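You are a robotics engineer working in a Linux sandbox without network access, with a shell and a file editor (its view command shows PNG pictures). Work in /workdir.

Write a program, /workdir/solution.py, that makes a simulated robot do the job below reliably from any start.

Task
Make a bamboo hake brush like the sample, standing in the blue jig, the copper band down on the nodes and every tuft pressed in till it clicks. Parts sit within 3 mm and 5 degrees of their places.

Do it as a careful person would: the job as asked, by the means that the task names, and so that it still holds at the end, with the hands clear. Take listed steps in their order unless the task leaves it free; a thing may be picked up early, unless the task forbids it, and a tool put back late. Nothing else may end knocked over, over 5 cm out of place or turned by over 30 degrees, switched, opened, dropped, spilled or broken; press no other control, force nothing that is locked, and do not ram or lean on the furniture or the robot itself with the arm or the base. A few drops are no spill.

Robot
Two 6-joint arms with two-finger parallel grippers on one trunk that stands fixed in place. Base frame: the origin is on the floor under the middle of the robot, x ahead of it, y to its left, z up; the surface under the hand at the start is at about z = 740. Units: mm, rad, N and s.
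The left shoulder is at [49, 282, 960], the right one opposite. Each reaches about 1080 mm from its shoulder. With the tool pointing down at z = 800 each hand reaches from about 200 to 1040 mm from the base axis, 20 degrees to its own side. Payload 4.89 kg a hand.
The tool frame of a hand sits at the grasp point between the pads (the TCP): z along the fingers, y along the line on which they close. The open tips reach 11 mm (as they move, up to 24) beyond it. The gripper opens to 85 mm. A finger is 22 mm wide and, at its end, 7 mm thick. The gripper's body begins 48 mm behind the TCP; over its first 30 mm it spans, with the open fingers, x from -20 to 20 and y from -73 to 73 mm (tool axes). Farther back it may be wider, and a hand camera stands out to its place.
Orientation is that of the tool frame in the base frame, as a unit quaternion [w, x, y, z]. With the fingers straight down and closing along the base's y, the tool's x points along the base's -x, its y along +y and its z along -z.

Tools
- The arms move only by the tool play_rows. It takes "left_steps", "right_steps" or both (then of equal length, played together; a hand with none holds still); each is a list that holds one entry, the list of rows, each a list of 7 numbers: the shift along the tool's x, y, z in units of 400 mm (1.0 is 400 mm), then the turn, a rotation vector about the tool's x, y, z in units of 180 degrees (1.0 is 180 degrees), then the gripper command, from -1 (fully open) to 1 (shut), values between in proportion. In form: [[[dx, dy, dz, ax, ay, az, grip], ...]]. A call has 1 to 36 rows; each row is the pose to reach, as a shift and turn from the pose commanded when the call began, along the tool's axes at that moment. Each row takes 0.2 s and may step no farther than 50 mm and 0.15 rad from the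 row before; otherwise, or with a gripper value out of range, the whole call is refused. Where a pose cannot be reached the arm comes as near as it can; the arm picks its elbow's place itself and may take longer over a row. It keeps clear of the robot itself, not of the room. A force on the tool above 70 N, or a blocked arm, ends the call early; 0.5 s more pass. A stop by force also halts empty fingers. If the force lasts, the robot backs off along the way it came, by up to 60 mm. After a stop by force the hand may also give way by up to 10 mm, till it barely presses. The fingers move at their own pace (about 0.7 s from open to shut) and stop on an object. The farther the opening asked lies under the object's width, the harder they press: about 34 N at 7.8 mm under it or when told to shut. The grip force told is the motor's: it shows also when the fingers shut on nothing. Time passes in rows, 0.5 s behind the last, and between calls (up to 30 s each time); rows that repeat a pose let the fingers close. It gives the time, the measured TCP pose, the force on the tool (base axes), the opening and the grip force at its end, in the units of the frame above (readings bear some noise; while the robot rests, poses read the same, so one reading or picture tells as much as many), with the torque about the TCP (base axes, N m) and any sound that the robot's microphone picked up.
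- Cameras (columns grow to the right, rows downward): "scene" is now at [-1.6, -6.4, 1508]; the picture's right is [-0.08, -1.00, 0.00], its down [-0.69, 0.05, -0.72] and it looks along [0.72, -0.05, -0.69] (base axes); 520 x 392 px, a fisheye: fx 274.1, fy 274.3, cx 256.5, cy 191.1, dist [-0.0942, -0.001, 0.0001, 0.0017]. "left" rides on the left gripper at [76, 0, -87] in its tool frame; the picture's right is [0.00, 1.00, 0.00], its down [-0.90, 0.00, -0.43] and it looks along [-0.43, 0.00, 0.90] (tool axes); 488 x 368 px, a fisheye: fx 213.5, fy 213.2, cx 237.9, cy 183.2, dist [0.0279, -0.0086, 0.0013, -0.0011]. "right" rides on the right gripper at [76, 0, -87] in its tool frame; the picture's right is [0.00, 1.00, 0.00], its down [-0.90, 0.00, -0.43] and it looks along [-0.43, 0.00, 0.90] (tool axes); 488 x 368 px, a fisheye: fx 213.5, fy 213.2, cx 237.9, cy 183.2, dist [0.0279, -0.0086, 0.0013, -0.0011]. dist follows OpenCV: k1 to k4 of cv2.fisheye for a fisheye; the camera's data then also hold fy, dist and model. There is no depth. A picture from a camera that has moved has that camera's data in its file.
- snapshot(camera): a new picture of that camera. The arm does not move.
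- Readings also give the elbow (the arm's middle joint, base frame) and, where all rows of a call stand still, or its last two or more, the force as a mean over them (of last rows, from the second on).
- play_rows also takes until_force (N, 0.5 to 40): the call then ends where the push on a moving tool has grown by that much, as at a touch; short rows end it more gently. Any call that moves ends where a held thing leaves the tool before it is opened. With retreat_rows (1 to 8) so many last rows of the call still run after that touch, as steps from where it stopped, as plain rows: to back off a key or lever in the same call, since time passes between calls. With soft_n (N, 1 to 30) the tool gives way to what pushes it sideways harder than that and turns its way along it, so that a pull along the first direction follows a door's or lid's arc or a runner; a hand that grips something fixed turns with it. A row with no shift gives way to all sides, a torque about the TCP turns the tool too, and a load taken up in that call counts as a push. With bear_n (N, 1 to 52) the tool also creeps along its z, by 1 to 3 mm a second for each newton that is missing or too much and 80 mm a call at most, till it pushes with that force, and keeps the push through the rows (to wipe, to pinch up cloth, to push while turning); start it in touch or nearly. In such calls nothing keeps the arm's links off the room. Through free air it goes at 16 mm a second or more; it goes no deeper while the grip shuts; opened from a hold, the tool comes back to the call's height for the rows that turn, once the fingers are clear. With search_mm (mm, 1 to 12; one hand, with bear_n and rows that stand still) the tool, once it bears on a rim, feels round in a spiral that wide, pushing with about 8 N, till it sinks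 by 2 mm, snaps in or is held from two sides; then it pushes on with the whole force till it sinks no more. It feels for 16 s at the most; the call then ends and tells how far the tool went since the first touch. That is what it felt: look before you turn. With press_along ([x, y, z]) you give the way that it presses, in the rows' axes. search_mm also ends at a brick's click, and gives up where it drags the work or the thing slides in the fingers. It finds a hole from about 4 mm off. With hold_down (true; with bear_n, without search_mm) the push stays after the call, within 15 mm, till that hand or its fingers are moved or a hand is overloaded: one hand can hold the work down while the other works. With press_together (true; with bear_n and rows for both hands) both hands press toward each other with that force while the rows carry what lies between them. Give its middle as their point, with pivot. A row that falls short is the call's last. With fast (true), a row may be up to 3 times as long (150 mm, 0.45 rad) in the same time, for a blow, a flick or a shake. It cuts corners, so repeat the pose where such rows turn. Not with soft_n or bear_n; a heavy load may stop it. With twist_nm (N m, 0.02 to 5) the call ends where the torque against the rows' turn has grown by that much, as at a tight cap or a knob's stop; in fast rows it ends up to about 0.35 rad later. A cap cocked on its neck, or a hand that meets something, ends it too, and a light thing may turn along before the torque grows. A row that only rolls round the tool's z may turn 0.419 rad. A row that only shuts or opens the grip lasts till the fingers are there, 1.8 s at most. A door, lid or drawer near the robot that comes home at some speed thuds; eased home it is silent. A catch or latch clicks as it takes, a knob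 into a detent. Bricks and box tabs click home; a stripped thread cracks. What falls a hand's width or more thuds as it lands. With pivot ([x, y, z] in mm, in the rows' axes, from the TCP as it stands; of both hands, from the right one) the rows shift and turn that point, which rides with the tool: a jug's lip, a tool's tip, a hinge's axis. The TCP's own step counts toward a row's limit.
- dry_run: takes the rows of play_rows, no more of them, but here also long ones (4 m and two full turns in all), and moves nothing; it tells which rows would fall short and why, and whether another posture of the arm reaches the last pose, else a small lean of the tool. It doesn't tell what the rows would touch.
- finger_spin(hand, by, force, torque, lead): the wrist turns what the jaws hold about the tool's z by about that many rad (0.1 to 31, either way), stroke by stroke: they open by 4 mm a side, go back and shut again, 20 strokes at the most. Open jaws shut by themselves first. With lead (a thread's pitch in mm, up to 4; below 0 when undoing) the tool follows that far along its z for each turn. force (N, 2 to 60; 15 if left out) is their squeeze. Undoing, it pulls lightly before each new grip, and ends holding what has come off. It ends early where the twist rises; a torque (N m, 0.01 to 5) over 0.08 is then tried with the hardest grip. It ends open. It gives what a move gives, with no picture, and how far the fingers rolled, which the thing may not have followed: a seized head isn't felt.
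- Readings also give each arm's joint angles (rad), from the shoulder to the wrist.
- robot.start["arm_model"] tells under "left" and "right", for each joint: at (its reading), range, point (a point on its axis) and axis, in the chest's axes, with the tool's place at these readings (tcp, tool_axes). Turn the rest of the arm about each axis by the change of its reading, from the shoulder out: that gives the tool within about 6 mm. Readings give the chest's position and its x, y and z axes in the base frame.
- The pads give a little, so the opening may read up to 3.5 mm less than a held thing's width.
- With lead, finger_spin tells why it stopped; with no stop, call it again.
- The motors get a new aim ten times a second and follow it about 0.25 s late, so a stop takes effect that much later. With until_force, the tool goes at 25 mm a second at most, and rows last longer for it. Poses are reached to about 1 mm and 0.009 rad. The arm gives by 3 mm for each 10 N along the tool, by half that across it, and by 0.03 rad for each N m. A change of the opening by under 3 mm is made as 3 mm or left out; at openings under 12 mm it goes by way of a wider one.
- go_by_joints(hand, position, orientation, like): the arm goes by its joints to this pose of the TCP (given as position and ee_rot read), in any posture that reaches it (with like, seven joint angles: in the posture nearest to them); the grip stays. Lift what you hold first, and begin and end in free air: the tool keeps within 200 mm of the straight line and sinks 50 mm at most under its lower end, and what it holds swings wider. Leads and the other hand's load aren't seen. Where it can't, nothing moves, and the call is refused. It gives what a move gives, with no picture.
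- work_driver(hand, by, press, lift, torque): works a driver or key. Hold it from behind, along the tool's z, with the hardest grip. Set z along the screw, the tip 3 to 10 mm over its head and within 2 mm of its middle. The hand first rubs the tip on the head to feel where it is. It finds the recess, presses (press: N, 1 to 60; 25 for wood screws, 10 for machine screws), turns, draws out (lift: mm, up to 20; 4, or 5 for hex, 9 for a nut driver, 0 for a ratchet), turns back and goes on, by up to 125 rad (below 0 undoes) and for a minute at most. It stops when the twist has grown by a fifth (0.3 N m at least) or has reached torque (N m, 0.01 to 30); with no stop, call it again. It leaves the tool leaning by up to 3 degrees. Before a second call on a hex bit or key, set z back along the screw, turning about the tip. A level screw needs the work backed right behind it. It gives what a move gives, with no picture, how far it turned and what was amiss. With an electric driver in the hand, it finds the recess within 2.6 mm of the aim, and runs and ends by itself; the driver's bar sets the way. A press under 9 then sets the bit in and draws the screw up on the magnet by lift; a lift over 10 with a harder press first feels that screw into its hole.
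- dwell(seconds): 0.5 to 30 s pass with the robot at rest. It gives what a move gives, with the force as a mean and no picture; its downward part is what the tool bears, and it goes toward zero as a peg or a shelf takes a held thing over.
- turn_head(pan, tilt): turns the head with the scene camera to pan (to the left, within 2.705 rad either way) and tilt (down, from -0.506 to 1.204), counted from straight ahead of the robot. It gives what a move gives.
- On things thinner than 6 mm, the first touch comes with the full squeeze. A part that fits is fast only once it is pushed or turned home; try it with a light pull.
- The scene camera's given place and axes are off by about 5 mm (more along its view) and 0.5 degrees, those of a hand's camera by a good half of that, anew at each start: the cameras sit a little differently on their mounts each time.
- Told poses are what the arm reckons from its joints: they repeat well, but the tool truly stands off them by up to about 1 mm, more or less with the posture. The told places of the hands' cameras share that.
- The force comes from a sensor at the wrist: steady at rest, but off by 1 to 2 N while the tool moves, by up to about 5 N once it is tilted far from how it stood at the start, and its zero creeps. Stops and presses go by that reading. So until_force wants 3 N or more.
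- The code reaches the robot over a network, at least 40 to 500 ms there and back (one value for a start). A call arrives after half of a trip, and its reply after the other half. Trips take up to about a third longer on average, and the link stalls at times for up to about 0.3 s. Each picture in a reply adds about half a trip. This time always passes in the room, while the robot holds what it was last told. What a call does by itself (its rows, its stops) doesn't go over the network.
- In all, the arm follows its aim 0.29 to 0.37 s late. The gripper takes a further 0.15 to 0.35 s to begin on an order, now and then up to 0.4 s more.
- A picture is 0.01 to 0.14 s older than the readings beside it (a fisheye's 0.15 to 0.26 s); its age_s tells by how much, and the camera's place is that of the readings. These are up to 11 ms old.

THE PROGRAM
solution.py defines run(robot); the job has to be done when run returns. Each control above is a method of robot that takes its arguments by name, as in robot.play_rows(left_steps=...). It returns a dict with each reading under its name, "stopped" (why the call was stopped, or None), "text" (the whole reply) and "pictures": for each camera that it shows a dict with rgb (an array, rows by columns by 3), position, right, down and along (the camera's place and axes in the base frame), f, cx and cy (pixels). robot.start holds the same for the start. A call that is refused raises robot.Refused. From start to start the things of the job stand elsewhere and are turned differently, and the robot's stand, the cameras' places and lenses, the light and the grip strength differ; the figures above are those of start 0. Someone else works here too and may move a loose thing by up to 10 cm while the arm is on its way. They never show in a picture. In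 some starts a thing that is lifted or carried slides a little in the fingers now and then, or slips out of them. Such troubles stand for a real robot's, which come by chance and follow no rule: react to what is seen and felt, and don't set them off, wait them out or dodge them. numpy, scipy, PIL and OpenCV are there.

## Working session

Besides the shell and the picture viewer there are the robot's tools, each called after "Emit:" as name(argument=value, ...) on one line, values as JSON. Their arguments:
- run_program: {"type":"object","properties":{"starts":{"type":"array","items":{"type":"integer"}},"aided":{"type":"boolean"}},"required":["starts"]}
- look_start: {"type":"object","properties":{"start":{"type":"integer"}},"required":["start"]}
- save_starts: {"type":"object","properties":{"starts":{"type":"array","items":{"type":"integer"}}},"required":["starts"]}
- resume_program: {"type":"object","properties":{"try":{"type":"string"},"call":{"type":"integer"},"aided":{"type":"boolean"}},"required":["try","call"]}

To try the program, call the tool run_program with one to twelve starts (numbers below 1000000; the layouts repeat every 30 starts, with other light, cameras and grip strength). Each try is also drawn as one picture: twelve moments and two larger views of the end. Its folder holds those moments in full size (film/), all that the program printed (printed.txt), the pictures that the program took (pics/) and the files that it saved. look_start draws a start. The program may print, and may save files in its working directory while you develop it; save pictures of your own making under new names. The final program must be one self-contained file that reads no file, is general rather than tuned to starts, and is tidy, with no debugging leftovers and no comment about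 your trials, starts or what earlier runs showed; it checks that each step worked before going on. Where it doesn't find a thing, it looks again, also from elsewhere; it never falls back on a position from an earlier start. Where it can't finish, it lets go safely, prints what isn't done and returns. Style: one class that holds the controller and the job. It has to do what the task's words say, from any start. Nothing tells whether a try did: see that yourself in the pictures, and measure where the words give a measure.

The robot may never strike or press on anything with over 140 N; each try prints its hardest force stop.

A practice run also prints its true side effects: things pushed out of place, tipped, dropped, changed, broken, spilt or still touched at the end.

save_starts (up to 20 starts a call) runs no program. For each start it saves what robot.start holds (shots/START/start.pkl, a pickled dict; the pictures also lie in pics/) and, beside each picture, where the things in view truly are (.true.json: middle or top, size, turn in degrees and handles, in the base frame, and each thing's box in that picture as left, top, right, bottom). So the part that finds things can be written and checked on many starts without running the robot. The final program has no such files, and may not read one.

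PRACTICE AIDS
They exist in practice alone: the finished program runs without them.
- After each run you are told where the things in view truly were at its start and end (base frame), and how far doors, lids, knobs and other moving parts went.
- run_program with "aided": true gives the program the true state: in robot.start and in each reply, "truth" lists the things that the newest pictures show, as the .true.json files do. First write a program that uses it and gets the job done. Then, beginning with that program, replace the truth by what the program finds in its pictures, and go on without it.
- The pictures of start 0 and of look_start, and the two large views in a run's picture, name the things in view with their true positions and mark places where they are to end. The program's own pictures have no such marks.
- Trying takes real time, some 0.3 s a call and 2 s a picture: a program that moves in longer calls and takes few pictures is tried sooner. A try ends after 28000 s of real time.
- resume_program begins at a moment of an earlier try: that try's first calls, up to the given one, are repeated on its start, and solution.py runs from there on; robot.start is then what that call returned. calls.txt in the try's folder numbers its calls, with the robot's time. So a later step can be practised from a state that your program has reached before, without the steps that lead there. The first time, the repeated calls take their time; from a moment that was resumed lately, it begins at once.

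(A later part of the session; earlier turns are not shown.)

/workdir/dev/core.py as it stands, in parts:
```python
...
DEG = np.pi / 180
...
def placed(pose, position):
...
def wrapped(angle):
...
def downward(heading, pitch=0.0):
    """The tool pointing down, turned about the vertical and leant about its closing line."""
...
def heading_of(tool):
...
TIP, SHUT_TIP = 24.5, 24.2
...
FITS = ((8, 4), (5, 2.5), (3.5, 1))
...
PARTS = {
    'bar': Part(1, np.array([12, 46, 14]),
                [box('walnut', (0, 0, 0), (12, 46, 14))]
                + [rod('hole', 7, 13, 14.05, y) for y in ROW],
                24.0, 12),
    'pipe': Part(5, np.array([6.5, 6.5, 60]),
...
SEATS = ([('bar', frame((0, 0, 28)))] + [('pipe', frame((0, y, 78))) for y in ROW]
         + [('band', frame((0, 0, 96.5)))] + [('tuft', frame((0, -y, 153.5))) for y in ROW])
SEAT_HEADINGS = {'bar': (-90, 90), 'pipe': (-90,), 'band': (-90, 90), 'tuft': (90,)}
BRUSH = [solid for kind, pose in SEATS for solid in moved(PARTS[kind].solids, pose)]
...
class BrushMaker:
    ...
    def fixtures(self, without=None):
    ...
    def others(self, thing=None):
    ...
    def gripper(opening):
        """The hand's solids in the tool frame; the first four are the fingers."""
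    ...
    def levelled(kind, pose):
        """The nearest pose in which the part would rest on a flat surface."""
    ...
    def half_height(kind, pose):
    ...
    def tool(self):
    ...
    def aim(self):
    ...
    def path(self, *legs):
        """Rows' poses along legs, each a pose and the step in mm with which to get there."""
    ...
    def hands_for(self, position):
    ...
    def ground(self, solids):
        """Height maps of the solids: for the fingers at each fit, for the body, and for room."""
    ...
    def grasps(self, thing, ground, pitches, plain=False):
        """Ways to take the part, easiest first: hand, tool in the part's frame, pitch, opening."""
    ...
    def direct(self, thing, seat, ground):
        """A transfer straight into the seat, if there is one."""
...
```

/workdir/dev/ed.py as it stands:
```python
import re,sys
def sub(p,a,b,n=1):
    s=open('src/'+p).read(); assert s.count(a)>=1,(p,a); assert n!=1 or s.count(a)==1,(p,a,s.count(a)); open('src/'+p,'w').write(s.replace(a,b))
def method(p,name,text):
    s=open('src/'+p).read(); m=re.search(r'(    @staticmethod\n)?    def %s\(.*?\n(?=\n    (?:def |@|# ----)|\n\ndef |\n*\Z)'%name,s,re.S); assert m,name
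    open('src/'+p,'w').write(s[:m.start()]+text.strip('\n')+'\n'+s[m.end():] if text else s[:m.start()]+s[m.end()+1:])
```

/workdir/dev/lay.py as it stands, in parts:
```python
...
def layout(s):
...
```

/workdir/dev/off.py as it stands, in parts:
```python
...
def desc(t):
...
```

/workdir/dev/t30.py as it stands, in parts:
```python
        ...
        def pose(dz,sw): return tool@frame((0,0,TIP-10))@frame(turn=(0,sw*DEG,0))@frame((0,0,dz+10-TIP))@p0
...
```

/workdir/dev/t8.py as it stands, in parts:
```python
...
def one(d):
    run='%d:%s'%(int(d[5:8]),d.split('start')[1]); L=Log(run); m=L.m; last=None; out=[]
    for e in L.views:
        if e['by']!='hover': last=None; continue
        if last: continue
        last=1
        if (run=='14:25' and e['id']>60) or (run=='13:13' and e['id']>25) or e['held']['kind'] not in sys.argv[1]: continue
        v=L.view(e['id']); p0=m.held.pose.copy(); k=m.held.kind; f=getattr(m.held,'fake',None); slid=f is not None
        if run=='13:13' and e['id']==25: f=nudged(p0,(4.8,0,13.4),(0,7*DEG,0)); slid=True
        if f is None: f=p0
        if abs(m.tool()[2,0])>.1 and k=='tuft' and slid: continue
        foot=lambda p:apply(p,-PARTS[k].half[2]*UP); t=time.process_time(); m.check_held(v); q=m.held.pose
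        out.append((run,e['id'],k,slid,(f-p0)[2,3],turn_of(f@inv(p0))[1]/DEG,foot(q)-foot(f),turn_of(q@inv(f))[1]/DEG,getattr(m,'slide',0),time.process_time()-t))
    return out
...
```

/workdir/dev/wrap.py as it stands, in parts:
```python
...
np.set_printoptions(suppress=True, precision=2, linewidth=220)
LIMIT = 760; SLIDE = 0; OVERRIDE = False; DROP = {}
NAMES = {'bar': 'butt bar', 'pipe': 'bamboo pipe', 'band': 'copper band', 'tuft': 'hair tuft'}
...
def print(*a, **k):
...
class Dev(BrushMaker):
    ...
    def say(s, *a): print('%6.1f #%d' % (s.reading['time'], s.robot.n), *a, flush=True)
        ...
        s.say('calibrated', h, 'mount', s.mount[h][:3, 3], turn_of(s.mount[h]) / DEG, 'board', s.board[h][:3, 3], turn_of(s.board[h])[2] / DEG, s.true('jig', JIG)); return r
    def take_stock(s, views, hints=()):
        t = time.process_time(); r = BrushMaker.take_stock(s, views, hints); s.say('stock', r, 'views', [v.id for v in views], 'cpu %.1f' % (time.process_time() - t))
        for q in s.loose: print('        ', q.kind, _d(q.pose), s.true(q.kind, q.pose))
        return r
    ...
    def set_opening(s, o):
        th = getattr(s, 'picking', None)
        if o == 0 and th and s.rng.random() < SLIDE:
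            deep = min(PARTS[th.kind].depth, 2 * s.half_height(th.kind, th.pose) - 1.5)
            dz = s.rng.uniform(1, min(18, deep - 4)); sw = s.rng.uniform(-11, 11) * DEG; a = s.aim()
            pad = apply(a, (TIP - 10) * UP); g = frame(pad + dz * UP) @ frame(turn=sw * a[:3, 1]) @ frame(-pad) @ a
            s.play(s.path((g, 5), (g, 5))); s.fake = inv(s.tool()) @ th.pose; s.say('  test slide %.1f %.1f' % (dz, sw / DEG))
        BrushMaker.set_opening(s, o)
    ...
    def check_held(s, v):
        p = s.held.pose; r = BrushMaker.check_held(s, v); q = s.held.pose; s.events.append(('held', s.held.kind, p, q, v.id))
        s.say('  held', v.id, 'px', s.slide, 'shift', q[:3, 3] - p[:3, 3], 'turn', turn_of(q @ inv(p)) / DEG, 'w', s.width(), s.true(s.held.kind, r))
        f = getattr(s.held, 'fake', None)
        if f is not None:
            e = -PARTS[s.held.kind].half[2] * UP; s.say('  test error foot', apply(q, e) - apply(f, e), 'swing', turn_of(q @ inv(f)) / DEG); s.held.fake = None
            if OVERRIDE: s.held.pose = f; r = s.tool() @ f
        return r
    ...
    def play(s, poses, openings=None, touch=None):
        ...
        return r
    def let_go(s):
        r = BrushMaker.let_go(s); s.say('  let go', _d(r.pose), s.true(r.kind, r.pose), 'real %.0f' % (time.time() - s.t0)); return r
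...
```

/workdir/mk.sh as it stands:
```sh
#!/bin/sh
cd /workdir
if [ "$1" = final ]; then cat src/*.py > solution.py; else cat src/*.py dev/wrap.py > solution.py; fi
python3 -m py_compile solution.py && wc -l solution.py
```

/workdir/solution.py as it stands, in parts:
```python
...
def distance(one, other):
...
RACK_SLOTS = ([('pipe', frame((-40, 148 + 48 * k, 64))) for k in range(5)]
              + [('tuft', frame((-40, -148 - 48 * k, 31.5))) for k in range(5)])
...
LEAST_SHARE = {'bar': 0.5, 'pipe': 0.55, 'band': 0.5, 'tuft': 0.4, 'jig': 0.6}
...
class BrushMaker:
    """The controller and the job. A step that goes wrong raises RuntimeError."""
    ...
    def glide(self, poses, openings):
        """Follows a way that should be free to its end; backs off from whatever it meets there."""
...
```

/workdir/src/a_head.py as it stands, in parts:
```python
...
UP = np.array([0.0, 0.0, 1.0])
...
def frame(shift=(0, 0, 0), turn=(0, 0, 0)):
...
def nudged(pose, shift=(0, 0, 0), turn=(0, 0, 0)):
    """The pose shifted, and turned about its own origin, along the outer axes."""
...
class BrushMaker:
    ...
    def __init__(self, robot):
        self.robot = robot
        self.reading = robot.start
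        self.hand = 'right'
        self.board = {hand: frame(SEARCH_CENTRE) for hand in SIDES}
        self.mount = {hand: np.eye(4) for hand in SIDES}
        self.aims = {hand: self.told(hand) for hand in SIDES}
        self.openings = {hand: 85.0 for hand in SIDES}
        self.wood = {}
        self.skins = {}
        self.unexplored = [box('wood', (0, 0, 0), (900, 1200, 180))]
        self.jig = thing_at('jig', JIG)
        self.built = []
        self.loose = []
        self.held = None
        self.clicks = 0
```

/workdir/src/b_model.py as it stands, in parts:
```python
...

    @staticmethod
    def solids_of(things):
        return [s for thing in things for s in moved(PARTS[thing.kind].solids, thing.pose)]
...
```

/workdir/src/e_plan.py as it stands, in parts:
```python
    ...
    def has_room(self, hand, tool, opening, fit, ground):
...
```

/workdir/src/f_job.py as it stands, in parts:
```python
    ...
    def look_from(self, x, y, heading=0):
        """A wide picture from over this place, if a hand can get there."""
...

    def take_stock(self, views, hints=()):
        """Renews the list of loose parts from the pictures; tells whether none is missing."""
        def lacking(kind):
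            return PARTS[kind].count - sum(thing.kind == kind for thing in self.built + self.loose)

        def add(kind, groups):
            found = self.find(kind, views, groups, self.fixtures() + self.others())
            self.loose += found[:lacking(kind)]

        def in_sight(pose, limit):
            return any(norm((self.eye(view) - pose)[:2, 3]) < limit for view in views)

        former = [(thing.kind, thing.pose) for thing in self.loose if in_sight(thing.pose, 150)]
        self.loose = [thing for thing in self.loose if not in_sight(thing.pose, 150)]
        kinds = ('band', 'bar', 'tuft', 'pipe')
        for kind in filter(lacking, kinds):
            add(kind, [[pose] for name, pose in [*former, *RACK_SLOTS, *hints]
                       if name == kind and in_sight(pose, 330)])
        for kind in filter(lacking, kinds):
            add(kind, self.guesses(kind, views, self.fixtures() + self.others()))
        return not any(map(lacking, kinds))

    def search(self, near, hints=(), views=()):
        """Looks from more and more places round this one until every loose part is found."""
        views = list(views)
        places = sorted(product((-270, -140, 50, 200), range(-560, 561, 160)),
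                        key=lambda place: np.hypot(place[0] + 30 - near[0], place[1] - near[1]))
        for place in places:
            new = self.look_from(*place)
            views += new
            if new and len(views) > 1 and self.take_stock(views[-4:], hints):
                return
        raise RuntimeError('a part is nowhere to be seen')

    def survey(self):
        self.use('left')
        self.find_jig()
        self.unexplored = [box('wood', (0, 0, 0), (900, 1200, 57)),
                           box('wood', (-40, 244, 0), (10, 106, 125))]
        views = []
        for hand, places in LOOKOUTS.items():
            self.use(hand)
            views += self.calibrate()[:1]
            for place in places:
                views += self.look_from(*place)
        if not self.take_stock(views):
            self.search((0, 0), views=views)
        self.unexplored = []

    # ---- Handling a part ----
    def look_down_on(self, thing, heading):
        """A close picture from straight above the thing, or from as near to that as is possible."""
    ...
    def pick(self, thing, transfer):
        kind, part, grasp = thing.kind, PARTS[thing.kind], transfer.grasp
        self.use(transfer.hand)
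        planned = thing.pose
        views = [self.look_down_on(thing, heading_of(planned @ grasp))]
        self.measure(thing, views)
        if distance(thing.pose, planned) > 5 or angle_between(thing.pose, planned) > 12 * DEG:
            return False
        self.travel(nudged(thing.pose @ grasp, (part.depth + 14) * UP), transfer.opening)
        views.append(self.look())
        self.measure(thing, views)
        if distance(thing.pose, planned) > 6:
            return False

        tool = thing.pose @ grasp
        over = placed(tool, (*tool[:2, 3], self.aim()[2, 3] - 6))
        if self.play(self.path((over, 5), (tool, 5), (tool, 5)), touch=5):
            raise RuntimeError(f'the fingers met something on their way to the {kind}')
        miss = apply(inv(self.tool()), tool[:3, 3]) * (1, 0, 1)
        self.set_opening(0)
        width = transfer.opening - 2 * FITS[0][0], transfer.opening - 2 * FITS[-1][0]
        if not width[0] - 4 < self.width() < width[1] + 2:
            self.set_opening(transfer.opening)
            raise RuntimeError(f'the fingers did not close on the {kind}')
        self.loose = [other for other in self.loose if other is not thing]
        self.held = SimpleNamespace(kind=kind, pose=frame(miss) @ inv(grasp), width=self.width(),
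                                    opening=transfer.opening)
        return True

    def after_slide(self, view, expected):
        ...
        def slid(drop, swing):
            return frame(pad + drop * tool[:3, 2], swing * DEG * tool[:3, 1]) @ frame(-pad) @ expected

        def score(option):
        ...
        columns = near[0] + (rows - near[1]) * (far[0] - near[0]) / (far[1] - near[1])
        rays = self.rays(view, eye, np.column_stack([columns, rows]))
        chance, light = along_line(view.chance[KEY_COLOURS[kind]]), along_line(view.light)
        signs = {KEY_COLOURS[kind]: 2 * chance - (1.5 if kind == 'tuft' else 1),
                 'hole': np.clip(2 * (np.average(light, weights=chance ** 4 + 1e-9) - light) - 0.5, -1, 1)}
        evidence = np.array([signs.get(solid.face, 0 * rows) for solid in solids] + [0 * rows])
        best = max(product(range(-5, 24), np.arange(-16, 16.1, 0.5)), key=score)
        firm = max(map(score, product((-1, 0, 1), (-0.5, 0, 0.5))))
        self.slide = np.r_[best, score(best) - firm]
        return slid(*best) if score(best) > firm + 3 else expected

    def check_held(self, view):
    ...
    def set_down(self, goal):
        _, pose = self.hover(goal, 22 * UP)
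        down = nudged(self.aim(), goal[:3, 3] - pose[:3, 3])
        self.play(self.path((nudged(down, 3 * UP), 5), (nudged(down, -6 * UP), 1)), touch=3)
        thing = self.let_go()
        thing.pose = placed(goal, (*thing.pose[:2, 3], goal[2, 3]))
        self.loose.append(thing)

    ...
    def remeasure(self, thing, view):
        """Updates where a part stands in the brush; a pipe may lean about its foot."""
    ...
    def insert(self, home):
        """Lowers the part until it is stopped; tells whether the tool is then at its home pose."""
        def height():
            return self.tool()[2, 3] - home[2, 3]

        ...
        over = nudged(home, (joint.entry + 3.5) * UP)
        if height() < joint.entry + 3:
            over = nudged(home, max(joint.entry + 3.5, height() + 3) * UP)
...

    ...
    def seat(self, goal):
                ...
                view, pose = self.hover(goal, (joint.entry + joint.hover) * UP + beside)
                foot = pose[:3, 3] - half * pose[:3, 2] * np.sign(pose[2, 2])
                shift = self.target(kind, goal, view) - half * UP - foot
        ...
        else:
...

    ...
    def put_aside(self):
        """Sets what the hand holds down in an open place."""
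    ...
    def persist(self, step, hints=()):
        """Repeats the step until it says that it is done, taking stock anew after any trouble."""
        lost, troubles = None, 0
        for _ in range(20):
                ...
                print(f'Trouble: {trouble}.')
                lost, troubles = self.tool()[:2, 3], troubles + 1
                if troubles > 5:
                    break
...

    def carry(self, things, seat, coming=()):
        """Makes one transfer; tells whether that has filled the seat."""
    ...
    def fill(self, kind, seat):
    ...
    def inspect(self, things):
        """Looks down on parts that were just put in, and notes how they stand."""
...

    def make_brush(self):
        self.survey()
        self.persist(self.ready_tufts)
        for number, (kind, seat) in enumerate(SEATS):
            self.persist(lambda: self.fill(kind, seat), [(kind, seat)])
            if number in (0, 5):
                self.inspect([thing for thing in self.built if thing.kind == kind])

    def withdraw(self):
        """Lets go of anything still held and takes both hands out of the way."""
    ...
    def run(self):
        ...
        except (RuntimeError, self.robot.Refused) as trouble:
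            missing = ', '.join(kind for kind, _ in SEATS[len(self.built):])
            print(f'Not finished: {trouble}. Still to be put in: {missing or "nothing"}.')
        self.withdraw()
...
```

```bash
cd /workdir; export OMP_NUM_THREADS=1 OPENBLAS_NUM_THREADS=1; cat > /tmp/e.py <<'E'
import sys; sys.path.insert(0,'dev')
from ed import *
sub('f_job.py',"frame(pad + drop * tool[:3, 2], swing","frame(pad - drop * UP, swing")
sub('f_job.py','''        self.slide = np.r_[best, score(best) - firm]
        return slid(*best) if score(best) > firm + 3 else expected
''','''        if score(best) < firm + (3 if tool[2, 2] < -0.9 else 6):
            return expected
        self.held.slid = True
        return slid(*best)
''')
sub('f_job.py',"opening=transfer.opening)\n        return True","opening=transfer.opening, slid=False)\n        return True")
sub('f_job.py',"(nudged(down, 3 * UP), 5), (nudged(down, -6 * UP), 1))","(nudged(down, 7 * UP), 5), (nudged(down, -9 * UP), 1.2))")
sub('f_job.py',"if height() < joint.entry + 3:","if height() < joint.entry + 14:")
sub('f_job.py','''                foot = pose[:3, 3] - half''','''                if self.held.slid and self.troubles < 3:
                    raise RuntimeError(f'the {kind} has slid in the fingers and needs a new grip')
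                foot = pose[:3, 3] - half''')
sub('f_job.py',"lost, troubles = None, 0","lost, self.troubles = None, 0")
sub('f_job.py',"""lost, troubles = self.tool()[:2, 3], troubles + 1
                if troubles > 5:""","""lost, self.troubles = self.tool()[:2, 3], self.troubles + 1
                if self.troubles > 5:""")
sub('a_head.py',"        self.clicks = 0\n","        self.clicks = 0\n        self.troubles = 0\n")
E
python3 /tmp/e.py; sed -i "s/'px', s.slide, /'SLID' * s.held.slid, /" dev/wrap.py; sed -i "s/foot=lambda p:apply(p,-PARTS\[k\].half\[2\]\*UP); t=time.process_time();/m.held.slid=False; &/; s/getattr(m,'slide',0)/m.held.slid*1/" dev/t8.py; N=3 python3 dev/t8.py barbandpipetuft 13 14; cat dev/t4.py dev/lay.py; python3 dev/t4.py 2>&1 | tail -40
```

```text
bar firm 13 med [-0.1  -0.03  0.03  0.04] mad [0.43 0.24 0.05 0.05] p90 [0.63 0.57 0.09 0.08] bad 0 cpu 0.45
bar slid 14 med [-0.52  0.36  0.3   0.36] mad [0.64 0.41 0.52 0.68] p90 [1.42 0.54 2.01 1.8 ] bad 2 cpu 0.43
    14:17 15 dz 5.2 sw 6.3 [-1.68  0.01  2.73] -0.4 1
    14:25 46 dz -0.5 sw -8.0 [-1.49 -0.37 -1.34] -4.5 1
pipe firm 52 med [ 0.01  0.05 -0.    0.01] mad [0.04 0.08 0.01 0.02] p90 [0.07 0.21 0.03 0.03] bad 0 cpu 0.28
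pipe slid 33 med [-0.01 -0.02  1.17  0.05] mad [0.77 0.11 2.46 0.5 ] p90 [1.83 0.28 4.73 1.17] bad 20 cpu 0.27
    14:17 23 dz 10.4 sw 9.4 [-0.36 -0.04  4.65] 1.1 1
    14:17 27 dz 13.5 sw -9.6 [ 1.83 -0.07 -5.08] -0.4 1
    14:17 35 dz 14.0 sw 6.5 [-1.65 -0.11  1.74] 0.0 1
band firm 10 med [ 0.03 -0.17  0.01 -0.01] mad [0.28 0.29 0.02 0.01] p90 [0.66 0.41 0.03 0.06] bad 0 cpu 0.24
band slid 7 med [ 0.17 -0.1  -0.98 -0.05] mad [0.63 0.26 1.22 0.95] p90 [1.48 0.52 2.72 2.33] bad 1 cpu 0.23
    14:28 40 dz 3.1 sw 5.5 [ 2.05 -0.32 -3.32] 3.5 1
tuft firm 56 med [-0.05  0.03 -0.   -0.06] mad [0.07 0.07 0.03 0.07] p90 [0.17 0.22 0.08 0.2 ] bad 0 cpu 0.46
tuft slid 36 med [-0.19 -0.01 -1.    0.28] mad [0.9  0.1  1.89 0.89] p90 [2.91 0.21 4.01 3.4 ] bad 18 cpu 0.45
    14:17 59 dz 14.2 sw -9.3 [ 3.03 -0.15 -4.3 ] 0.7 1
    14:20 42 dz 4.4 sw -3.1 [ 2.42 -0.4  -4.3 ] 3.2 0
    14:20 46 dz 13.4 sw -10.6 [ 2.27 -0.16 -3.64] 0.1 1
from off import *
from col import things
for s in range(30):
    m=maker(); T=things(s); B=[t for t in T if 'sample' in t['name']][0]['centre']; J=np.array([B[0]-120,B[1]+305,749.])
    m.board={h:frame(J) for h in SIDES}; m.hand='right'; m.aims['right']=m.board['right']@m.camera_over((-60,-330,300),0)
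    for t in T:
        k={'walnut butt bar':'bar','bamboo pipe':'pipe','copper band':'band','goat hair tuft':'tuft'}.get(t['name'])
        if not k: continue
        p=np.array(t['centre'])-J
        if k in('bar','band'): R=frame(turn=(t['yaw']-90)*DEG*UP)
        elif t.get('tilt',0)>45: R=frame(turn=t['yaw']*DEG*UP)@frame(turn=(np.pi/2,0,0)); p[2]=6.8
        else: R=np.eye(4); p[2]+=.5*(k=='tuft')
        if k=='band': p[2]=7.5
        m.loose.append(thing_at(k,placed(R,p)))
    out=[]; t0=time.time()
    def carry(things,seat,extra=()):
        th,tr=m.choose(things,seat,extra); g=th.pose@tr.grasp; e=tr.goal@tr.grasp; m.hand=tr.hand; m.aims[tr.hand]=m.board[tr.hand]@e
        out.append('%s%s%.0f/%.0f/%.0f'%(th.kind[:3],tr.hand[0].upper(),heading_of(g)/DEG,np.arcsin(g[2,0])/DEG,tr.opening)+('' if tr.final else '>(%.0f,%.0f,%.0f)%.0f/%.0f'%(*tr.goal[:3,3],heading_of(e)/DEG,np.arcsin(e[2,0])/DEG)))
        th.pose=tr.goal
        if tr.final: m.loose=[x for x in m.loose if x is not th]; m.built.append(th)
        return tr.final
    m.carry=carry
    try:
        for i in range(9):
            if m.ready_tufts(): break
        for k,seat in SEATS:
            for i in range(6):
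                if m.fill(k,seat): break
    except RuntimeError as e: out.append('FAIL '+str(e))
    print(s,'%.1fs'%(time.time()-t0),' '.join(o for o in out if o!='pipL-90/0/29'))
from off import *
from col import things
def layout(s):
    m=maker(); T=things(s); B=[t for t in T if 'sample' in t['name']][0]['centre']; J=np.array([B[0]-120,B[1]+305,749.])
    m.board={h:frame(J) for h in SIDES}; m.hand='right'; m.aims['right']=m.board['right']@m.camera_over((-60,-330,300),0)
    for t in T:
        k={'walnut butt bar':'bar','bamboo pipe':'pipe','copper band':'band','goat hair tuft':'tuft'}.get(t['name'])
        if not k: continue
        p=np.array(t['centre'])-J
        if k in('bar','band'): R=frame(turn=(t['yaw']-90)*DEG*UP)
        elif t.get('tilt',0)>45: R=frame(turn=t['yaw']*DEG*UP)@frame(turn=(np.pi/2,0,0)); p[2]=6.8
        else: R=np.eye(4); p[2]+=.5*(k=='tuft')
        if k=='band': p[2]=7.5
        m.loose.append(thing_at(k,placed(R,p)))
    return m
0 1.7s tufR90/-0/30>(-100,-245,24)90/-0 tufR80/-45/30>(-20,-420,24)90/45 barR27/-0/40 pipL-90/-0/29 pipL-90/-0/29 pipL-90/-0/29 pipL-90/-0/29 pipL-90/-0/29 banR41/-0/39 tufR90/-0/30 tufR90/-0/30 tufR90/-0/30 tufR90/-0/30 tufR90/-0/30
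1 1.0s barR10/-0/40 pipL-90/-0/29 pipL-90/-0/29 pipL-90/-0/29 pipL-90/-0/29 pipL-90/-0/29 banL-54/-0/39 tufR90/-0/30 tufR15/-0/30 tufR90/-0/30 tufR120/-0/30 tufR90/-0/30
2 1.7s pipL-90/-0/29>(-140,210,60)-90/-0 pipL-90/-0/29>(-120,105,60)-90/-0 barL-97/-0/40 pipL-90/-0/29 pipL-90/-0/29 pipL-90/-0/29 pipL-90/-0/29 pipL-90/-0/29 banR-106/-0/39 tufR90/-0/30 tufR90/-0/30 tufR90/-0/30 tufR90/-0/30 tufR90/-0/30
3 1.0s barR88/-0/40 pipL-90/-0/29 pipL-90/-0/29 pipL-90/-0/29 pipL-90/-0/29 pipL-90/-0/29 banR24/-0/39 tufR90/-0/30 tufR90/-0/30 tufR90/-0/30 tufR90/-0/30 tufR90/-0/30
4 1.0s barL62/20/40>(80,175,14)90/20 barL90/-0/40 pipL-90/-0/29 pipL-90/-0/29 pipL-90/-0/29 pipL-90/-0/29 pipL-90/-0/29 banL-134/-0/39 tufR90/-0/30 tufR90/-0/30 tufR90/-0/30 tufR90/-0/30 tufR90/-0/30
5 1.0s barL13/-0/40 pipL-90/-0/29 pipL-90/-0/29 pipL-90/-0/29 pipL-90/-0/29 pipL-90/-0/29 banR-61/-0/39 tufR90/-0/30 tufR90/-0/30 tufR90/-0/30 tufR90/-0/30 tufR90/-0/30
6 1.6s tufR75/20/30>(-100,-385,7)135/20 tufR-45/30/30>(-100,-420,25)-45/-60 barR34/-0/40 pipL-90/-0/29 pipL-90/-0/29 pipL-90/-0/29 pipL-90/-0/29 pipL-90/-0/29 banR32/-0/39 tufR75/-0/30 tufR90/-0/30 tufR90/-0/30 tufR90/-0/30 tufR90/-0/30
7 1.1s tufR-4/-45/30>(-120,-315,24)-45/45 barL-61/-0/40 pipL-90/-0/29 pipL-90/-0/29 pipL-90/-0/29 pipL-90/-0/29 pipL-90/-0/29 banR20/-0/39 tufR90/-0/30 tufR90/-0/30 tufR90/-0/30 tufR90/-0/30 tufR90/-0/30
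8 1.4s tufR-86/35/30>(-100,-140,7)-90/35 tufR-90/-30/30>(-100,-175,25)-135/60 barR161/-0/40 pipL-90/-0/29 pipL-90/-0/29 pipL-90/-0/29 pipL-90/-0/29 pipL-90/-0/29 banR-118/-0/39 tufR90/-0/30 tufR90/-0/30 tufR90/-0/30 tufR90/-0/30 tufR90/-0/30
9 1.0s barL-15/-0/40 pipL-90/-0/29 pipL-90/-0/29 pipL-90/-0/29 pipL-90/-0/29 pipL-90/-0/29 banR-86/-0/39 tufR90/-0/30 tufR90/-0/30 tufR90/-0/30 tufR90/-0/30 tufR90/-0/30
10 1.0s barR-66/-0/40 pipL-90/-0/29 pipL-90/-0/29 pipL-90/-0/29 pipL-90/-0/29 pipL-90/-0/29 banL-157/-0/39 tufR90/-0/30 tufR90/-0/30 tufR90/-0/30 tufR90/-0/30 tufR90/-0/30
11 1.0s barL61/-0/40 pipL-90/-0/29 pipL-90/-0/29 pipL-90/-0/29 pipL-90/-0/29 pipL-90/-0/29 banL-102/-0/39 tufR90/-0/30 tufR90/-0/30 tufR90/-0/30 tufR90/-0/30 tufR90/-0/30
12 1.5s tufR-77/35/21>(-120,-140,7)-45/35 tufR-45/-30/30>(-120,-175,25)-45/60 barR24/-0/40 pipL-90/-0/29 pipL-90/-0/29 pipL-90/-0/29 pipL-90/-0/29 pipL-90/-0/29 banL-72/-0/39 tufL30/-0/30 tufL60/-0/30 tufL90/-0/30 tufR90/-0/30 tufR90/-0/30
13 1.0s barL-50/-0/40 pipL-90/-0/29 pipL-90/-0/29 pipL-90/-0/29 pipL-90/-0/29 pipL-90/-0/29 banR3/-0/39 tufR90/-0/30 tufR90/-0/30 tufR90/-0/30 tufR90/-0/30 tufR90/-0/30
14 1.0s barR-10/-0/40 pipL-90/-0/29 pipL-90/-0/29 pipL-90/-0/29 pipL-90/-0/29 pipL-90/-0/29 banR33/-0/39 tufR90/-0/30 tufR90/-0/30 tufR90/-0/30 tufR90/-0/30 tufR90/-0/30
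15 1.0s barL-62/-0/40 pipL-90/-0/29 pipL-90/-0/29 pipL-90/-0/29 pipL-90/-0/29 pipL-90/-0/29 banR3/-0/39 tufR90/-0/30 tufR90/-0/30 tufR90/-0/30 tufR90/-0/30 tufR90/-0/30
16 0.9s barR38/-0/40 pipL-90/-0/29 pipL-90/-0/29 pipL-90/-0/29 pipL-90/-0/29 pipL-90/-0/29 banL-109/-0/39 tufR90/-0/30 tufR90/-0/30 tufR90/-0/30 tufR90/-0/30 tufR90/-0/30
17 1.0s barR22/-0/40 pipR-90/-0/29 pipL-90/-0/29 pipL-90/-0/29 pipL-90/-0/29 pipL-90/-0/29 banL7/-0/39 tufR90/-0/30 tufR90/-0/30 tufR90/-0/30 tufR105/-0/30 tufR90/-0/30
18 1.7s tufR86/-0/30>(-120,-105,7)-90/-0 tufR-90/30/30>(-120,-140,25)-45/-60 barL-97/-0/40 pipL-90/-0/29 pipL-90/-0/29 pipL-90/-0/29 pipL-90/-0/29 pipL-90/-0/29 banR-37/-0/39 tufR60/-0/30 tufR90/-0/30 tufR90/-0/30 tufR90/-0/30 tufR90/-0/30
19 1.0s barL-84/35/40>(100,210,14)-135/35 barL-135/-0/40 pipL-90/-0/29 pipL-90/-0/29 pipL-90/-0/29 pipL-90/-0/29 pipL-90/-0/29 banL-90/-0/39 tufR30/-0/30 tufR90/-0/30 tufR90/-0/30 tufR90/-0/30 tufR90/-0/30
20 1.0s barL37/-0/40 pipL-90/-0/29 pipL-90/-0/29 pipL-90/-0/29 pipL-90/-0/29 pipL-90/-0/29 banR-19/-0/39 tufR90/-0/30 tufR45/-0/30 tufR90/-0/30 tufR90/-0/30 tufR90/-0/30
21 1.3s tufR15/-0/30>(-120,-70,24)-0/-0 barR88/-0/40 pipR-90/-0/29 pipL-90/-0/29 pipL-90/-0/29 pipL-90/-0/29 pipL-90/-0/29 banR34/-0/39 tufR90/-0/30 tufR90/-0/30 tufR90/-0/30 tufR90/-0/30 tufR90/-0/30
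22 1.0s barR1/-0/40 pipR-90/-0/29 pipL-90/-0/29 pipL-90/-0/29 pipL-90/-0/29 pipL-90/-0/29 banR-10/-0/39 tufR75/-0/30 tufR90/-0/30 tufR90/-0/30 tufR90/-0/30 tufR90/-0/30
23 1.0s barL-40/-0/40 pipL-90/-0/29 pipL-90/-0/29 pipL-90/-0/29 pipL-90/-0/29 pipL-90/-0/29 banR-40/-0/39 tufR90/-0/30 tufR90/-0/30 tufR90/-0/30 tufR90/-0/30 tufR90/-0/30
24 1.0s barR86/-0/40 pipL-90/-0/29 pipL-90/-0/29 pipL-90/-0/29 pipL-90/-0/29 pipL-90/-0/29 banL-87/-0/39 tufR90/-0/30 tufR90/-0/30 tufR90/-0/30 tufR90/-0/30 tufR90/-0/30
25 1.4s tufR-87/-0/30>(-100,-105,7)-90/-0 tufR-90/-30/30>(-100,-140,25)-90/60 barL-87/-0/40 pipL-90/-0/29 pipL-90/-0/29 pipL-90/-0/29 pipL-90/-0/29 pipL-90/-0/29 banL-4/-0/39 tufL45/-0/30 tufL90/-0/30 tufR90/-0/30 tufR90/-0/30 tufR90/-0/30
26 2.1s tufR103/-30/30>(-100,-140,25)0/60 tufR90/-0/30>(-140,105,24)90/-0 tufR90/-0/30>(-140,-175,24)90/-0 tufR90/-0/30>(-100,-210,25)90/-0 FAIL no room to take a tuft
27 0.9s barL-90/-0/34 pipL-90/-0/29 pipL-90/-0/29 pipL-90/-0/29 pipL-90/-0/29 pipL-90/-0/29 banR-97/-0/39 tufL45/-0/30 tufR90/-0/30 tufR105/-0/30 tufR90/-0/30 tufR90/-0/30
28 1.0s barR-14/-0/40 pipL-90/-0/29 pipL-90/-0/29 pipL-90/-0/29 pipL-90/-0/29 pipL-90/-0/29 banR-59/20/39>(60,-140,8)0/20 banR0/-0/39 tufR75/-0/30 tufR90/-0/30 tufR90/-0/30 tufR90/-0/30 tufR90/-0/30
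29 1.0s barL-68/50/40>(80,210,14)-90/50 barL-90/-0/40 pipL-90/-0/29 pipL-90/-0/29 pipL-90/-0/29 pipL-90/-0/29 pipL-90/-0/29 banR-17/-0/39 tufR90/-0/30 tufR90/-0/30 tufR90/-0/30 tufR90/-0/30 tufR90/-0/30
```

```bash
cd /workdir; export OMP_NUM_THREADS=1 OPENBLAS_NUM_THREADS=1; cat > dev/t33.py <<'E'
from lay import *
for s in (2,26):
    m=layout(s); print(s,m.board['left'][:3,3])
    for t in m.loose: print('  ',desc(t))
m=layout(26)
seat=SEATS[-1][1]; g=m.ground(m.fixtures()+BRUSH)
for t in m.loose:
    if t.kind=='tuft': print(desc(t), bool(m.direct(t,seat,g)))
E
python3 dev/t33.py; ls shots/26 shots/26/pics
```

```text
2 [650. -65. 749.]
   bar [ 19. 180.  14.] z-axis [0. 0. 1.] yaw -97.0
   pipe [-40. 340.  64.] z-axis [0. 0. 1.] yaw 90.0
   pipe [-40. 292.  64.] z-axis [0. 0. 1.] yaw 90.0
   pipe [-40. 244.  64.] z-axis [0. 0. 1.] yaw 90.0
   pipe [-40. 196.  64.] z-axis [0. 0. 1.] yaw 90.0
   pipe [-40. 148.  64.] z-axis [0. 0. 1.] yaw 90.0
   band [128.  -63.    7.5] z-axis [0. 0. 1.] yaw -106.0
   tuft [-108.   -30.    24.5] z-axis [0. 0. 1.] yaw 90.0
   tuft [ -73.  -323.    24.5] z-axis [0. 0. 1.] yaw 90.0
   tuft [ -40.  -244.    31.5] z-axis [0. 0. 1.] yaw 90.0
   tuft [ -42.  -383.    24.5] z-axis [0. 0. 1.] yaw 90.0
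   tuft [ -36.  -426.    24.5] z-axis [0. 0. 1.] yaw 90.0
26 [700. -65. 749.]
   bar [148. 204.  14.] z-axis [0. 0. 1.] yaw -111.0
   pipe [-40. 340.  64.] z-axis [0. 0. 1.] yaw 90.0
   pipe [-40. 292.  64.] z-axis [0. 0. 1.] yaw 90.0
   pipe [-40. 244.  64.] z-axis [0. 0. 1.] yaw 90.0
   pipe [-40. 196.  64.] z-axis [0. 0. 1.] yaw 90.0
   pipe [-40. 148.  64.] z-axis [0. 0. 1.] yaw 90.0
   band [ 115.  -142.     7.5] z-axis [0. 0. 1.] yaw 4.0
   tuft [-104.   -25.    24.5] z-axis [0. 0. 1.] yaw 90.0
   tuft [-63.  -39.    6.8] z-axis [ 0.26 -0.97  0.  ] yaw 105.0
   tuft [-106.   -87.    24.5] z-axis [0. 0. 1.] yaw 90.0
   tuft [ -74.  -364.    24.5] z-axis [0. 0. 1.] yaw 90.0
   tuft [-45.  -92.    6.8] z-axis [ 0.23 -0.97  0.  ] yaw 103.0
tuft [-104.   -25.    24.5] z-axis [0. 0. 1.] yaw 90.0 True
tuft [-63.  -39.    6.8] z-axis [ 0.26 -0.97  0.  ] yaw 105.0 False
tuft [-106.   -87.    24.5] z-axis [0. 0. 1.] yaw 90.0 True
tuft [ -74.  -364.    24.5] z-axis [0. 0. 1.] yaw 90.0 True
tuft [-45.  -92.    6.8] z-axis [ 0.23 -0.97  0.  ] yaw 103.0 False
shots/26:
pics
start.pkl

shots/26/pics:
000_left.json
000_left.png
000_left.true.json
000_right.json
000_right.png
000_right.true.json
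000_scene.json
000_scene.png
000_scene.true.json
```

Emit:
look_start(start=26)

```text
time: 0.0
left_position: [675.4, 313.4, 1076.9]
left_ee_rot: [-0.001, 0.001, 1.0, 0.0]
left_ft_force: [0.0, 0.0, 0.0]
left_wrist_torque: [0.0, 0.0, 0.0]
left_grip_width: 85.1
left_grip_force: 0.1
left_joint angles: [-0.045, 0.29, 0.0, 1.403, 1.691, 1.571, -0.047]
left_elbow: [182.1, 418.0, 1367.0]
right_position: [619.9, -271.1, 994.3]
right_ee_rot: [0.0, 0.0, 1.0, 0.0]
right_ft_force: [0.0, 0.0, 0.0]
right_wrist_torque: [0.0, 0.0, 0.0]
right_grip_width: 85.1
right_grip_force: 0.1
right_joint angles: [0.026, 0.229, 0.0, 1.7, 1.93, 1.571, 0.026]
right_elbow: [156.0, -410.0, 1373.9]
chest position: [0.0, -0.1, 959.9]
chest axes: [[1.0, 0.0, 0.0], [0.0, 1.0, 0.0], [0.0, 0.0, 1.0]]
head pan, tilt: [-0.026, 0.391]
pictures: runs/015_start26/pics/000_scene.png, runs/015_start26/pics/000_right.png, runs/015_start26/pics/000_left.png
```

View /workdir/runs/015_start26/pics/000_right.png

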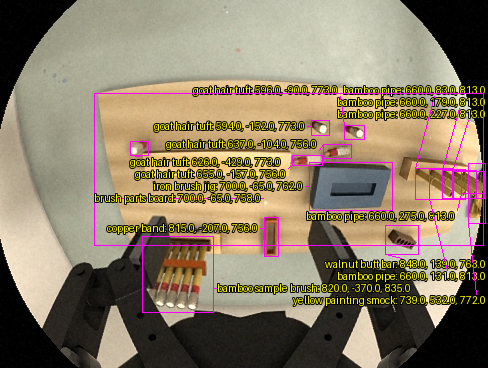

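```bash
cd /workdir; export OMP_NUM_THREADS=1 OPENBLAS_NUM_THREADS=1; python3 - <<'E'
import cv2
a=cv2.imread('shots/26/pics/000_right.png')[80:260,90:420]; cv2.imwrite('v/a.png',cv2.resize(a,None,fx=4,fy=4,interpolation=cv2.INTER_CUBIC))
E
cat > dev/t33.py <<'E'
from lay import *
m=layout(26)
seat=SEATS[-1][1]
t=[t for t in m.loose if t.kind=='tuft'][1]
for name,sol in (('all',m.fixtures()+m.others(t)),('fix',m.fixtures())):
  g=m.ground(sol)
  for h,grasp,pitch,op in islice(m.grasps(t,g,(0,20,-20,35,-35,50,-50,-45,-60,45,30,-30,60)),8): print(name,h,heading_of(t.pose@grasp)/DEG,pitch,op,(t.pose@grasp)[:3,3])
for s in m.gripper(20.6)[:8:2]: print(s.pose[:3,3],s.half)
E
python3 dev/t33.py
```

```text
[  0.   -14.05  20.5 ] [11.    3.75  4.  ]
[  0.  -16.8   5.5] [11.   6.5 11. ]
[  0.  -21.3 -12.5] [14. 11.  7.]
[  0.   -27.3  -36.25] [20.   17.   18.75]
```

View /workdir/v/a.png

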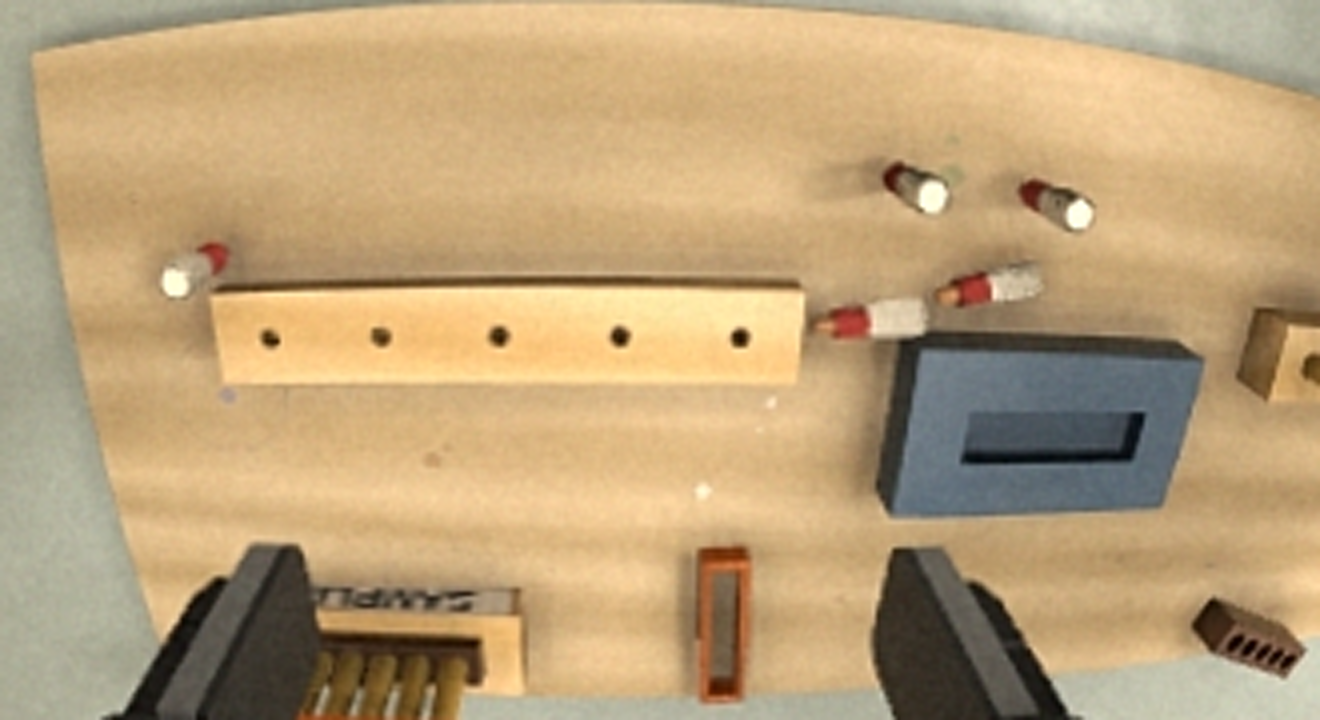

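```bash
cd /workdir; export OMP_NUM_THREADS=1 OPENBLAS_NUM_THREADS=1; cat > /tmp/e.py <<'E'
import sys; sys.path.insert(0,'dev')
from ed import *
method('e_plan.py','grasps','''    def holds(self, kind, level):
        """Where fingers can close on a part at rest: their heading, its width, offsets and effort.

        The offsets are from the part's middle along the pads. A lying tuft is best taken by its
        hair, but where there is no room beside it, from end to end.
        """
        part, standing = PARTS[kind], self.half_height(kind, level) > 20
        if standing and part.solids[0].round:
            return [(heading * DEG, part.width, offset, abs(offset) / 4)
                    for heading in range(-180, 180, 15) for offset in (0, 5, -5)]
        holds = []
        for axis, sign in product(range(3), (1, -1)):
            if part.half[axis] < 30 and abs(level[2, axis]) < 0.5:
                heading = np.arctan2(-sign * level[0, axis], sign * level[1, axis])
                endwise = part.half[axis] > 20
                best, reach = 0, 6 if standing or endwise else part.half.max() - 6
                if kind == 'tuft' and not endwise:
                    best, reach = 10 * level[:3, 2] @ downward(heading)[:3, 0], 18
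                holds += [(heading, 2 * part.half[axis], best + step, abs(step) / 4 + 25 * endwise)
                          for step in (0, 6, -6, 12, -12, 18, -18, 28, -28, 36, -36, 48, -48)
                          if abs(step) <= reach]
        return holds

    def grasps(self, thing, ground, pitches, plain=False):
        """Ways to take the part, easiest first: hand, tool in the part's frame, pitch, opening."""
        def effort(option):
            hand, (heading, _, _, awkward), pitch, depth, fit = option
            return (8 * hands.index(hand) + abs(wrapped(heading - usual)) / 2 + awkward
                    + pitches.index(pitch) + (depths[0] - depth) / 2 + 2.5 * fit)

        kind, part = thing.kind, PARTS[thing.kind]
        level = self.levelled(kind, thing.pose)
        top, middle = self.half_height(kind, level), level[:3, 3]
        standing = top > 20
        depths = [part.depth, max(part.depth - 6, 12)] if standing else [min(part.depth, 2 * top - 1.5)]
        usual = SEAT_HEADINGS[kind][0] * DEG if standing else heading_of(self.aim())
        hands = self.hands_for(middle)
        holds = [hold for hold in self.holds(kind, level) if not (plain and hold[2])]
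        options = product(hands, holds, pitches, depths, range(len(FITS)))
        for hand, (heading, width, offset, _), pitch, depth, fit in sorted(options, key=effort):
            tool = downward(heading, pitch * DEG)
            pad = (0, 0, TIP - 10) if standing else (-7 * np.sign(round(tool[2, 0], 3)), 0, TIP - 3)
            position = middle + offset * downward(heading)[:3, 0] - tool[:3, :3] @ pad
            opening = width + 2 * FITS[fit][0]
            position[2] = level[2, 3] + top - depth - TIP * tool[2, 2] + 11 * abs(tool[2, 0])
            grasp = inv(level) @ placed(tool, position)
            if self.has_room(hand, thing.pose @ grasp, opening, fit, ground):
                yield hand, grasp, pitch, opening
''')
E
python3 /tmp/e.py; python3 dev/t4.py 2>&1 | sed 's/pipL-90\/-0\/29 //g; s/tufR90\/-0\/30\( \|$\)//g' | grep ">\|FAIL"
```

```text
0 1.6s tufR90/-0/30>(-100,-245,24)90/-0 tufR80/-45/30>(-20,-420,24)90/45 barR27/-0/40 banR41/-0/39 
2 1.4s pipL-90/-0/29>(-140,210,60)-90/-0 barL-97/-0/40>(80,175,14)-90/-0 barL-90/-0/40 banR-106/-0/39 
4 1.0s barL62/20/40>(80,175,14)90/20 barL90/-0/40 banL-134/-0/39 
6 1.6s tufR75/-0/30>(-100,-385,7)135/-0 tufR-45/30/30>(-100,-420,25)-45/-60 barR34/-0/40 banR32/-0/39 tufR75/-0/30 
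7 1.0s tufR-4/-45/30>(-120,-315,24)-45/45 barL-61/-0/40 banR20/-0/39 
8 1.4s tufR-86/35/30>(-100,-140,7)-90/35 tufR-90/-30/30>(-100,-175,25)-135/60 barR161/-0/40 banR-118/-0/39 
12 1.5s tufR-77/35/21>(-120,-140,7)-45/35 tufR-45/-30/30>(-120,-175,25)-45/60 barR24/-0/40 banL-72/-0/39 tufL30/-0/30 tufL60/-0/30 tufL90/-0/30 
18 1.6s tufR86/-0/30>(-120,-105,7)-90/-0 tufR-90/30/30>(-120,-140,25)-45/-60 barL-97/-0/40 banR-37/-0/39 tufR60/-0/30 
19 0.9s barL-84/20/40>(100,210,14)-135/20 barL-135/-0/40 banL-90/-0/39 tufR30/-0/30 
21 1.2s tufR15/-0/30>(-120,-70,24)-0/-0 barR88/-0/40 pipR-90/-0/29 banR34/-0/39 
25 1.3s tufR-87/-0/30>(-100,-105,7)-90/-0 tufR-90/-30/30>(-100,-140,25)-90/60 barL-87/-0/40 banL-4/-0/39 tufL45/-0/30 tufL90/-0/30 
26 1.8s tufR103/-30/30>(-100,-140,25)0/60 tufR15/20/65>(-140,0,7)-45/20 tufR45/-45/30>(-140,35,24)90/45 barL69/-0/40 banR4/-0/39 
28 0.9s barR-14/-0/40 banR-59/20/39>(60,-140,8)0/20 banR0/-0/39 tufR75/-0/30 
29 0.9s barL-68/50/40>(80,210,14)-90/50 barL-90/-0/40 banR-17/-0/39 
```

```bash
cd /workdir; export OMP_NUM_THREADS=1 OPENBLAS_NUM_THREADS=1; cat > /tmp/e.py <<'E'
import sys; sys.path.insert(0,'dev')
from ed import *
sub('f_job.py',"def take_stock(self, views, hints=()):","def take_stock(self, views):")
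sub('f_job.py',"[*former, *RACK_SLOTS, *hints]","former + RACK_SLOTS + self.vacancies()[:1]")
sub('f_job.py',"def search(self, near, hints=(), views=()):","def search(self, near, views=()):")
sub('f_job.py',"self.take_stock(views[-4:], hints)","self.take_stock(views[-4:])")
sub('f_job.py',"self.search((0, 0), views=views)\n        self.unexplored = []\n","self.search((0, 0), views)\n        self.unexplored = []\n        return True\n")
sub('b_model.py','''    @staticmethod
    def gripper(opening):''','''    def vacancies(self):
        return [(kind, seat) for kind, seat in SEATS
                if not any(thing.kind == kind and distance(thing.pose, seat) < 8 for thing in self.built)]

    @staticmethod
    def gripper(opening):''')
method('f_job.py','persist','''    def persist(self, step):
        """Repeats the step until it says that it is done, taking stock anew after any trouble."""
        lost, self.troubles = None, 0
        for _ in range(24):
            try:
                if self.held:
                    self.put_aside()
                elif lost is not None and not self.unexplored:
                    self.search(lost)
                lost = None
                if step():
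                    return
            except RuntimeError as trouble:
                print(f'Trouble: {trouble}.')
                lost, self.troubles = self.tool()[:2, 3], self.troubles + 1
                if self.troubles > 7:
                    break
        raise RuntimeError('too much has gone wrong')
''')
method('f_job.py','fill','''    def fill(self):
        """Works towards filling the first vacant seat; tells whether that is done."""
        for kind, seat in self.vacancies()[:1]:
            things = [thing for thing in self.loose if thing.kind == kind]
            if not things:
                raise RuntimeError(f'no {kind} is known')
            if not self.carry(things, seat):
                return False
            if all(name != kind for name, _ in self.vacancies()):
                self.inspect(kind)
        return True
''')
method('f_job.py','inspect','''    def inspect(self, kind):
        """Checks that the parts just put in stand in their seats, and notes how they stand."""
        def unseen(things, view):
            return [thing for thing in things if self.remeasure(thing, view) < 0.8 * LEAST_SHARE[kind]]

        layer = [thing for thing in self.built if thing.kind == kind]
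        middle = min(layer, key=lambda thing: abs(thing.pose[1, 3]))
        missing = unseen(layer, self.look_down_on(middle, heading_of(self.aim())))
        for view in self.look_from(-130, 0) if missing else ():
            missing = unseen(missing, view)
        if missing:
            self.built = [thing for thing in self.built if all(thing is not other for other in missing)]
            raise RuntimeError(f'a {kind} is not in its seat')
''')
method('f_job.py','make_brush','''    def make_brush(self):
        self.persist(self.survey)
        self.persist(self.ready_tufts)
        while self.vacancies():
            self.persist(self.fill)
''')
method('f_job.py','withdraw','''    def lay_down(self):
        """Lowers what the hand holds straight onto whatever is under it, and lets go."""
        self.play(self.path((nudged(self.aim(), -self.aim()[2, 3] * UP), 4)), touch=3)
        self.loose.append(self.let_go())

    def withdraw(self):
        """Lets go of anything still held and takes the hand out of the way."""
        for step in (self.put_aside, self.lay_down, self.park):
            try:
                if self.held or step == self.park:
                    step()
            except RuntimeError as trouble:
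                print(f'Trouble: {trouble}.')
''')
sub('f_job.py',"""missing = ', '.join(kind for kind, _ in SEATS[len(self.built):])
            print(f'Not finished: {trouble}. Still to be put in: {missing or "nothing"}.')""","""missing = ', '.join(kind for kind, _ in self.vacancies())
            print(f'Not finished: {trouble}. Still to be put in: {missing}.')""")
s=open('dev/wrap.py').read()
s=s.replace("def take_stock(s, views, hints=()):","def take_stock(s, views):").replace("BrushMaker.take_stock(s, views, hints)","BrushMaker.take_stock(s, views)")
s=s.replace("if o == 0 and th and s.rng.random() < SLIDE:","if o == 0 and th and s.half_height(th.kind, th.pose) > 7.2 and s.troubles == 0 and s.rng.random() < SLIDE:")
s=s.replace("g = frame(pad + dz * UP) @ frame(turn=sw * a[:3, 1]) @ frame(-pad) @ a","g = frame(pad + dz / 2 * UP) @ frame(turn=sw * a[:3, 1]) @ frame(dz / 2 * UP - pad) @ a")
s=s.replace("LIMIT = 760; SLIDE = 0; OVERRIDE = False; DROP = {}","LIMIT = 760; SLIDE = 0; OVERRIDE = False; DROP = 0")
s=s.replace("    def let_go(s):","""    def glide(s, poses, openings):
        if s.held and not getattr(s.held, 'carried', 0):
            s.held.carried = 1
            if len(poses) > 7 and s.troubles == 0 and s.rng.random() < DROP:
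                k = s.rng.integers(5, len(poses)); held, s.held = s.held, None; s.say('  test drop', held.kind, 'row', k, 'of', len(poses), (poses[k - 2] @ held.pose)[:3, 3])
                s.play(poses[:k], [0] * (k - 4) + [held.width + 14] * 4); s.play([s.aim()] * 3); s.held = held; s.play([s.aim()] * 3, [0] * 3)
        BrushMaker.glide(s, poses, openings)
    def let_go(s):""")
open('dev/wrap.py','w').write(s)
s=open('dev/t4.py').read()
s=s.replace("""        for k,seat in SEATS:
            for i in range(6):
                if m.fill(k,seat): break""","""        m.inspect=lambda k:0
        for i in range(40):
            if m.vacancies(): m.fill()""")
open('dev/t4.py','w').write(s)
E
python3 /tmp/e.py; grep -n "hints\|take_stock" dev/t9.py; python3 dev/t4.py | grep -c FAIL; ./mk.sh; grep -n "^LIMIT" solution.py
```

```text
7:    V=[L.view(i) for i in sorted(ids)]; m.loose=[]; m.built=[]; t=time.process_time(); ok=m.take_stock(V); t=time.process_time()-t
0
1568 solution.py
1463:LIMIT = 760; SLIDE = 0; OVERRIDE = False; DROP = 0
```

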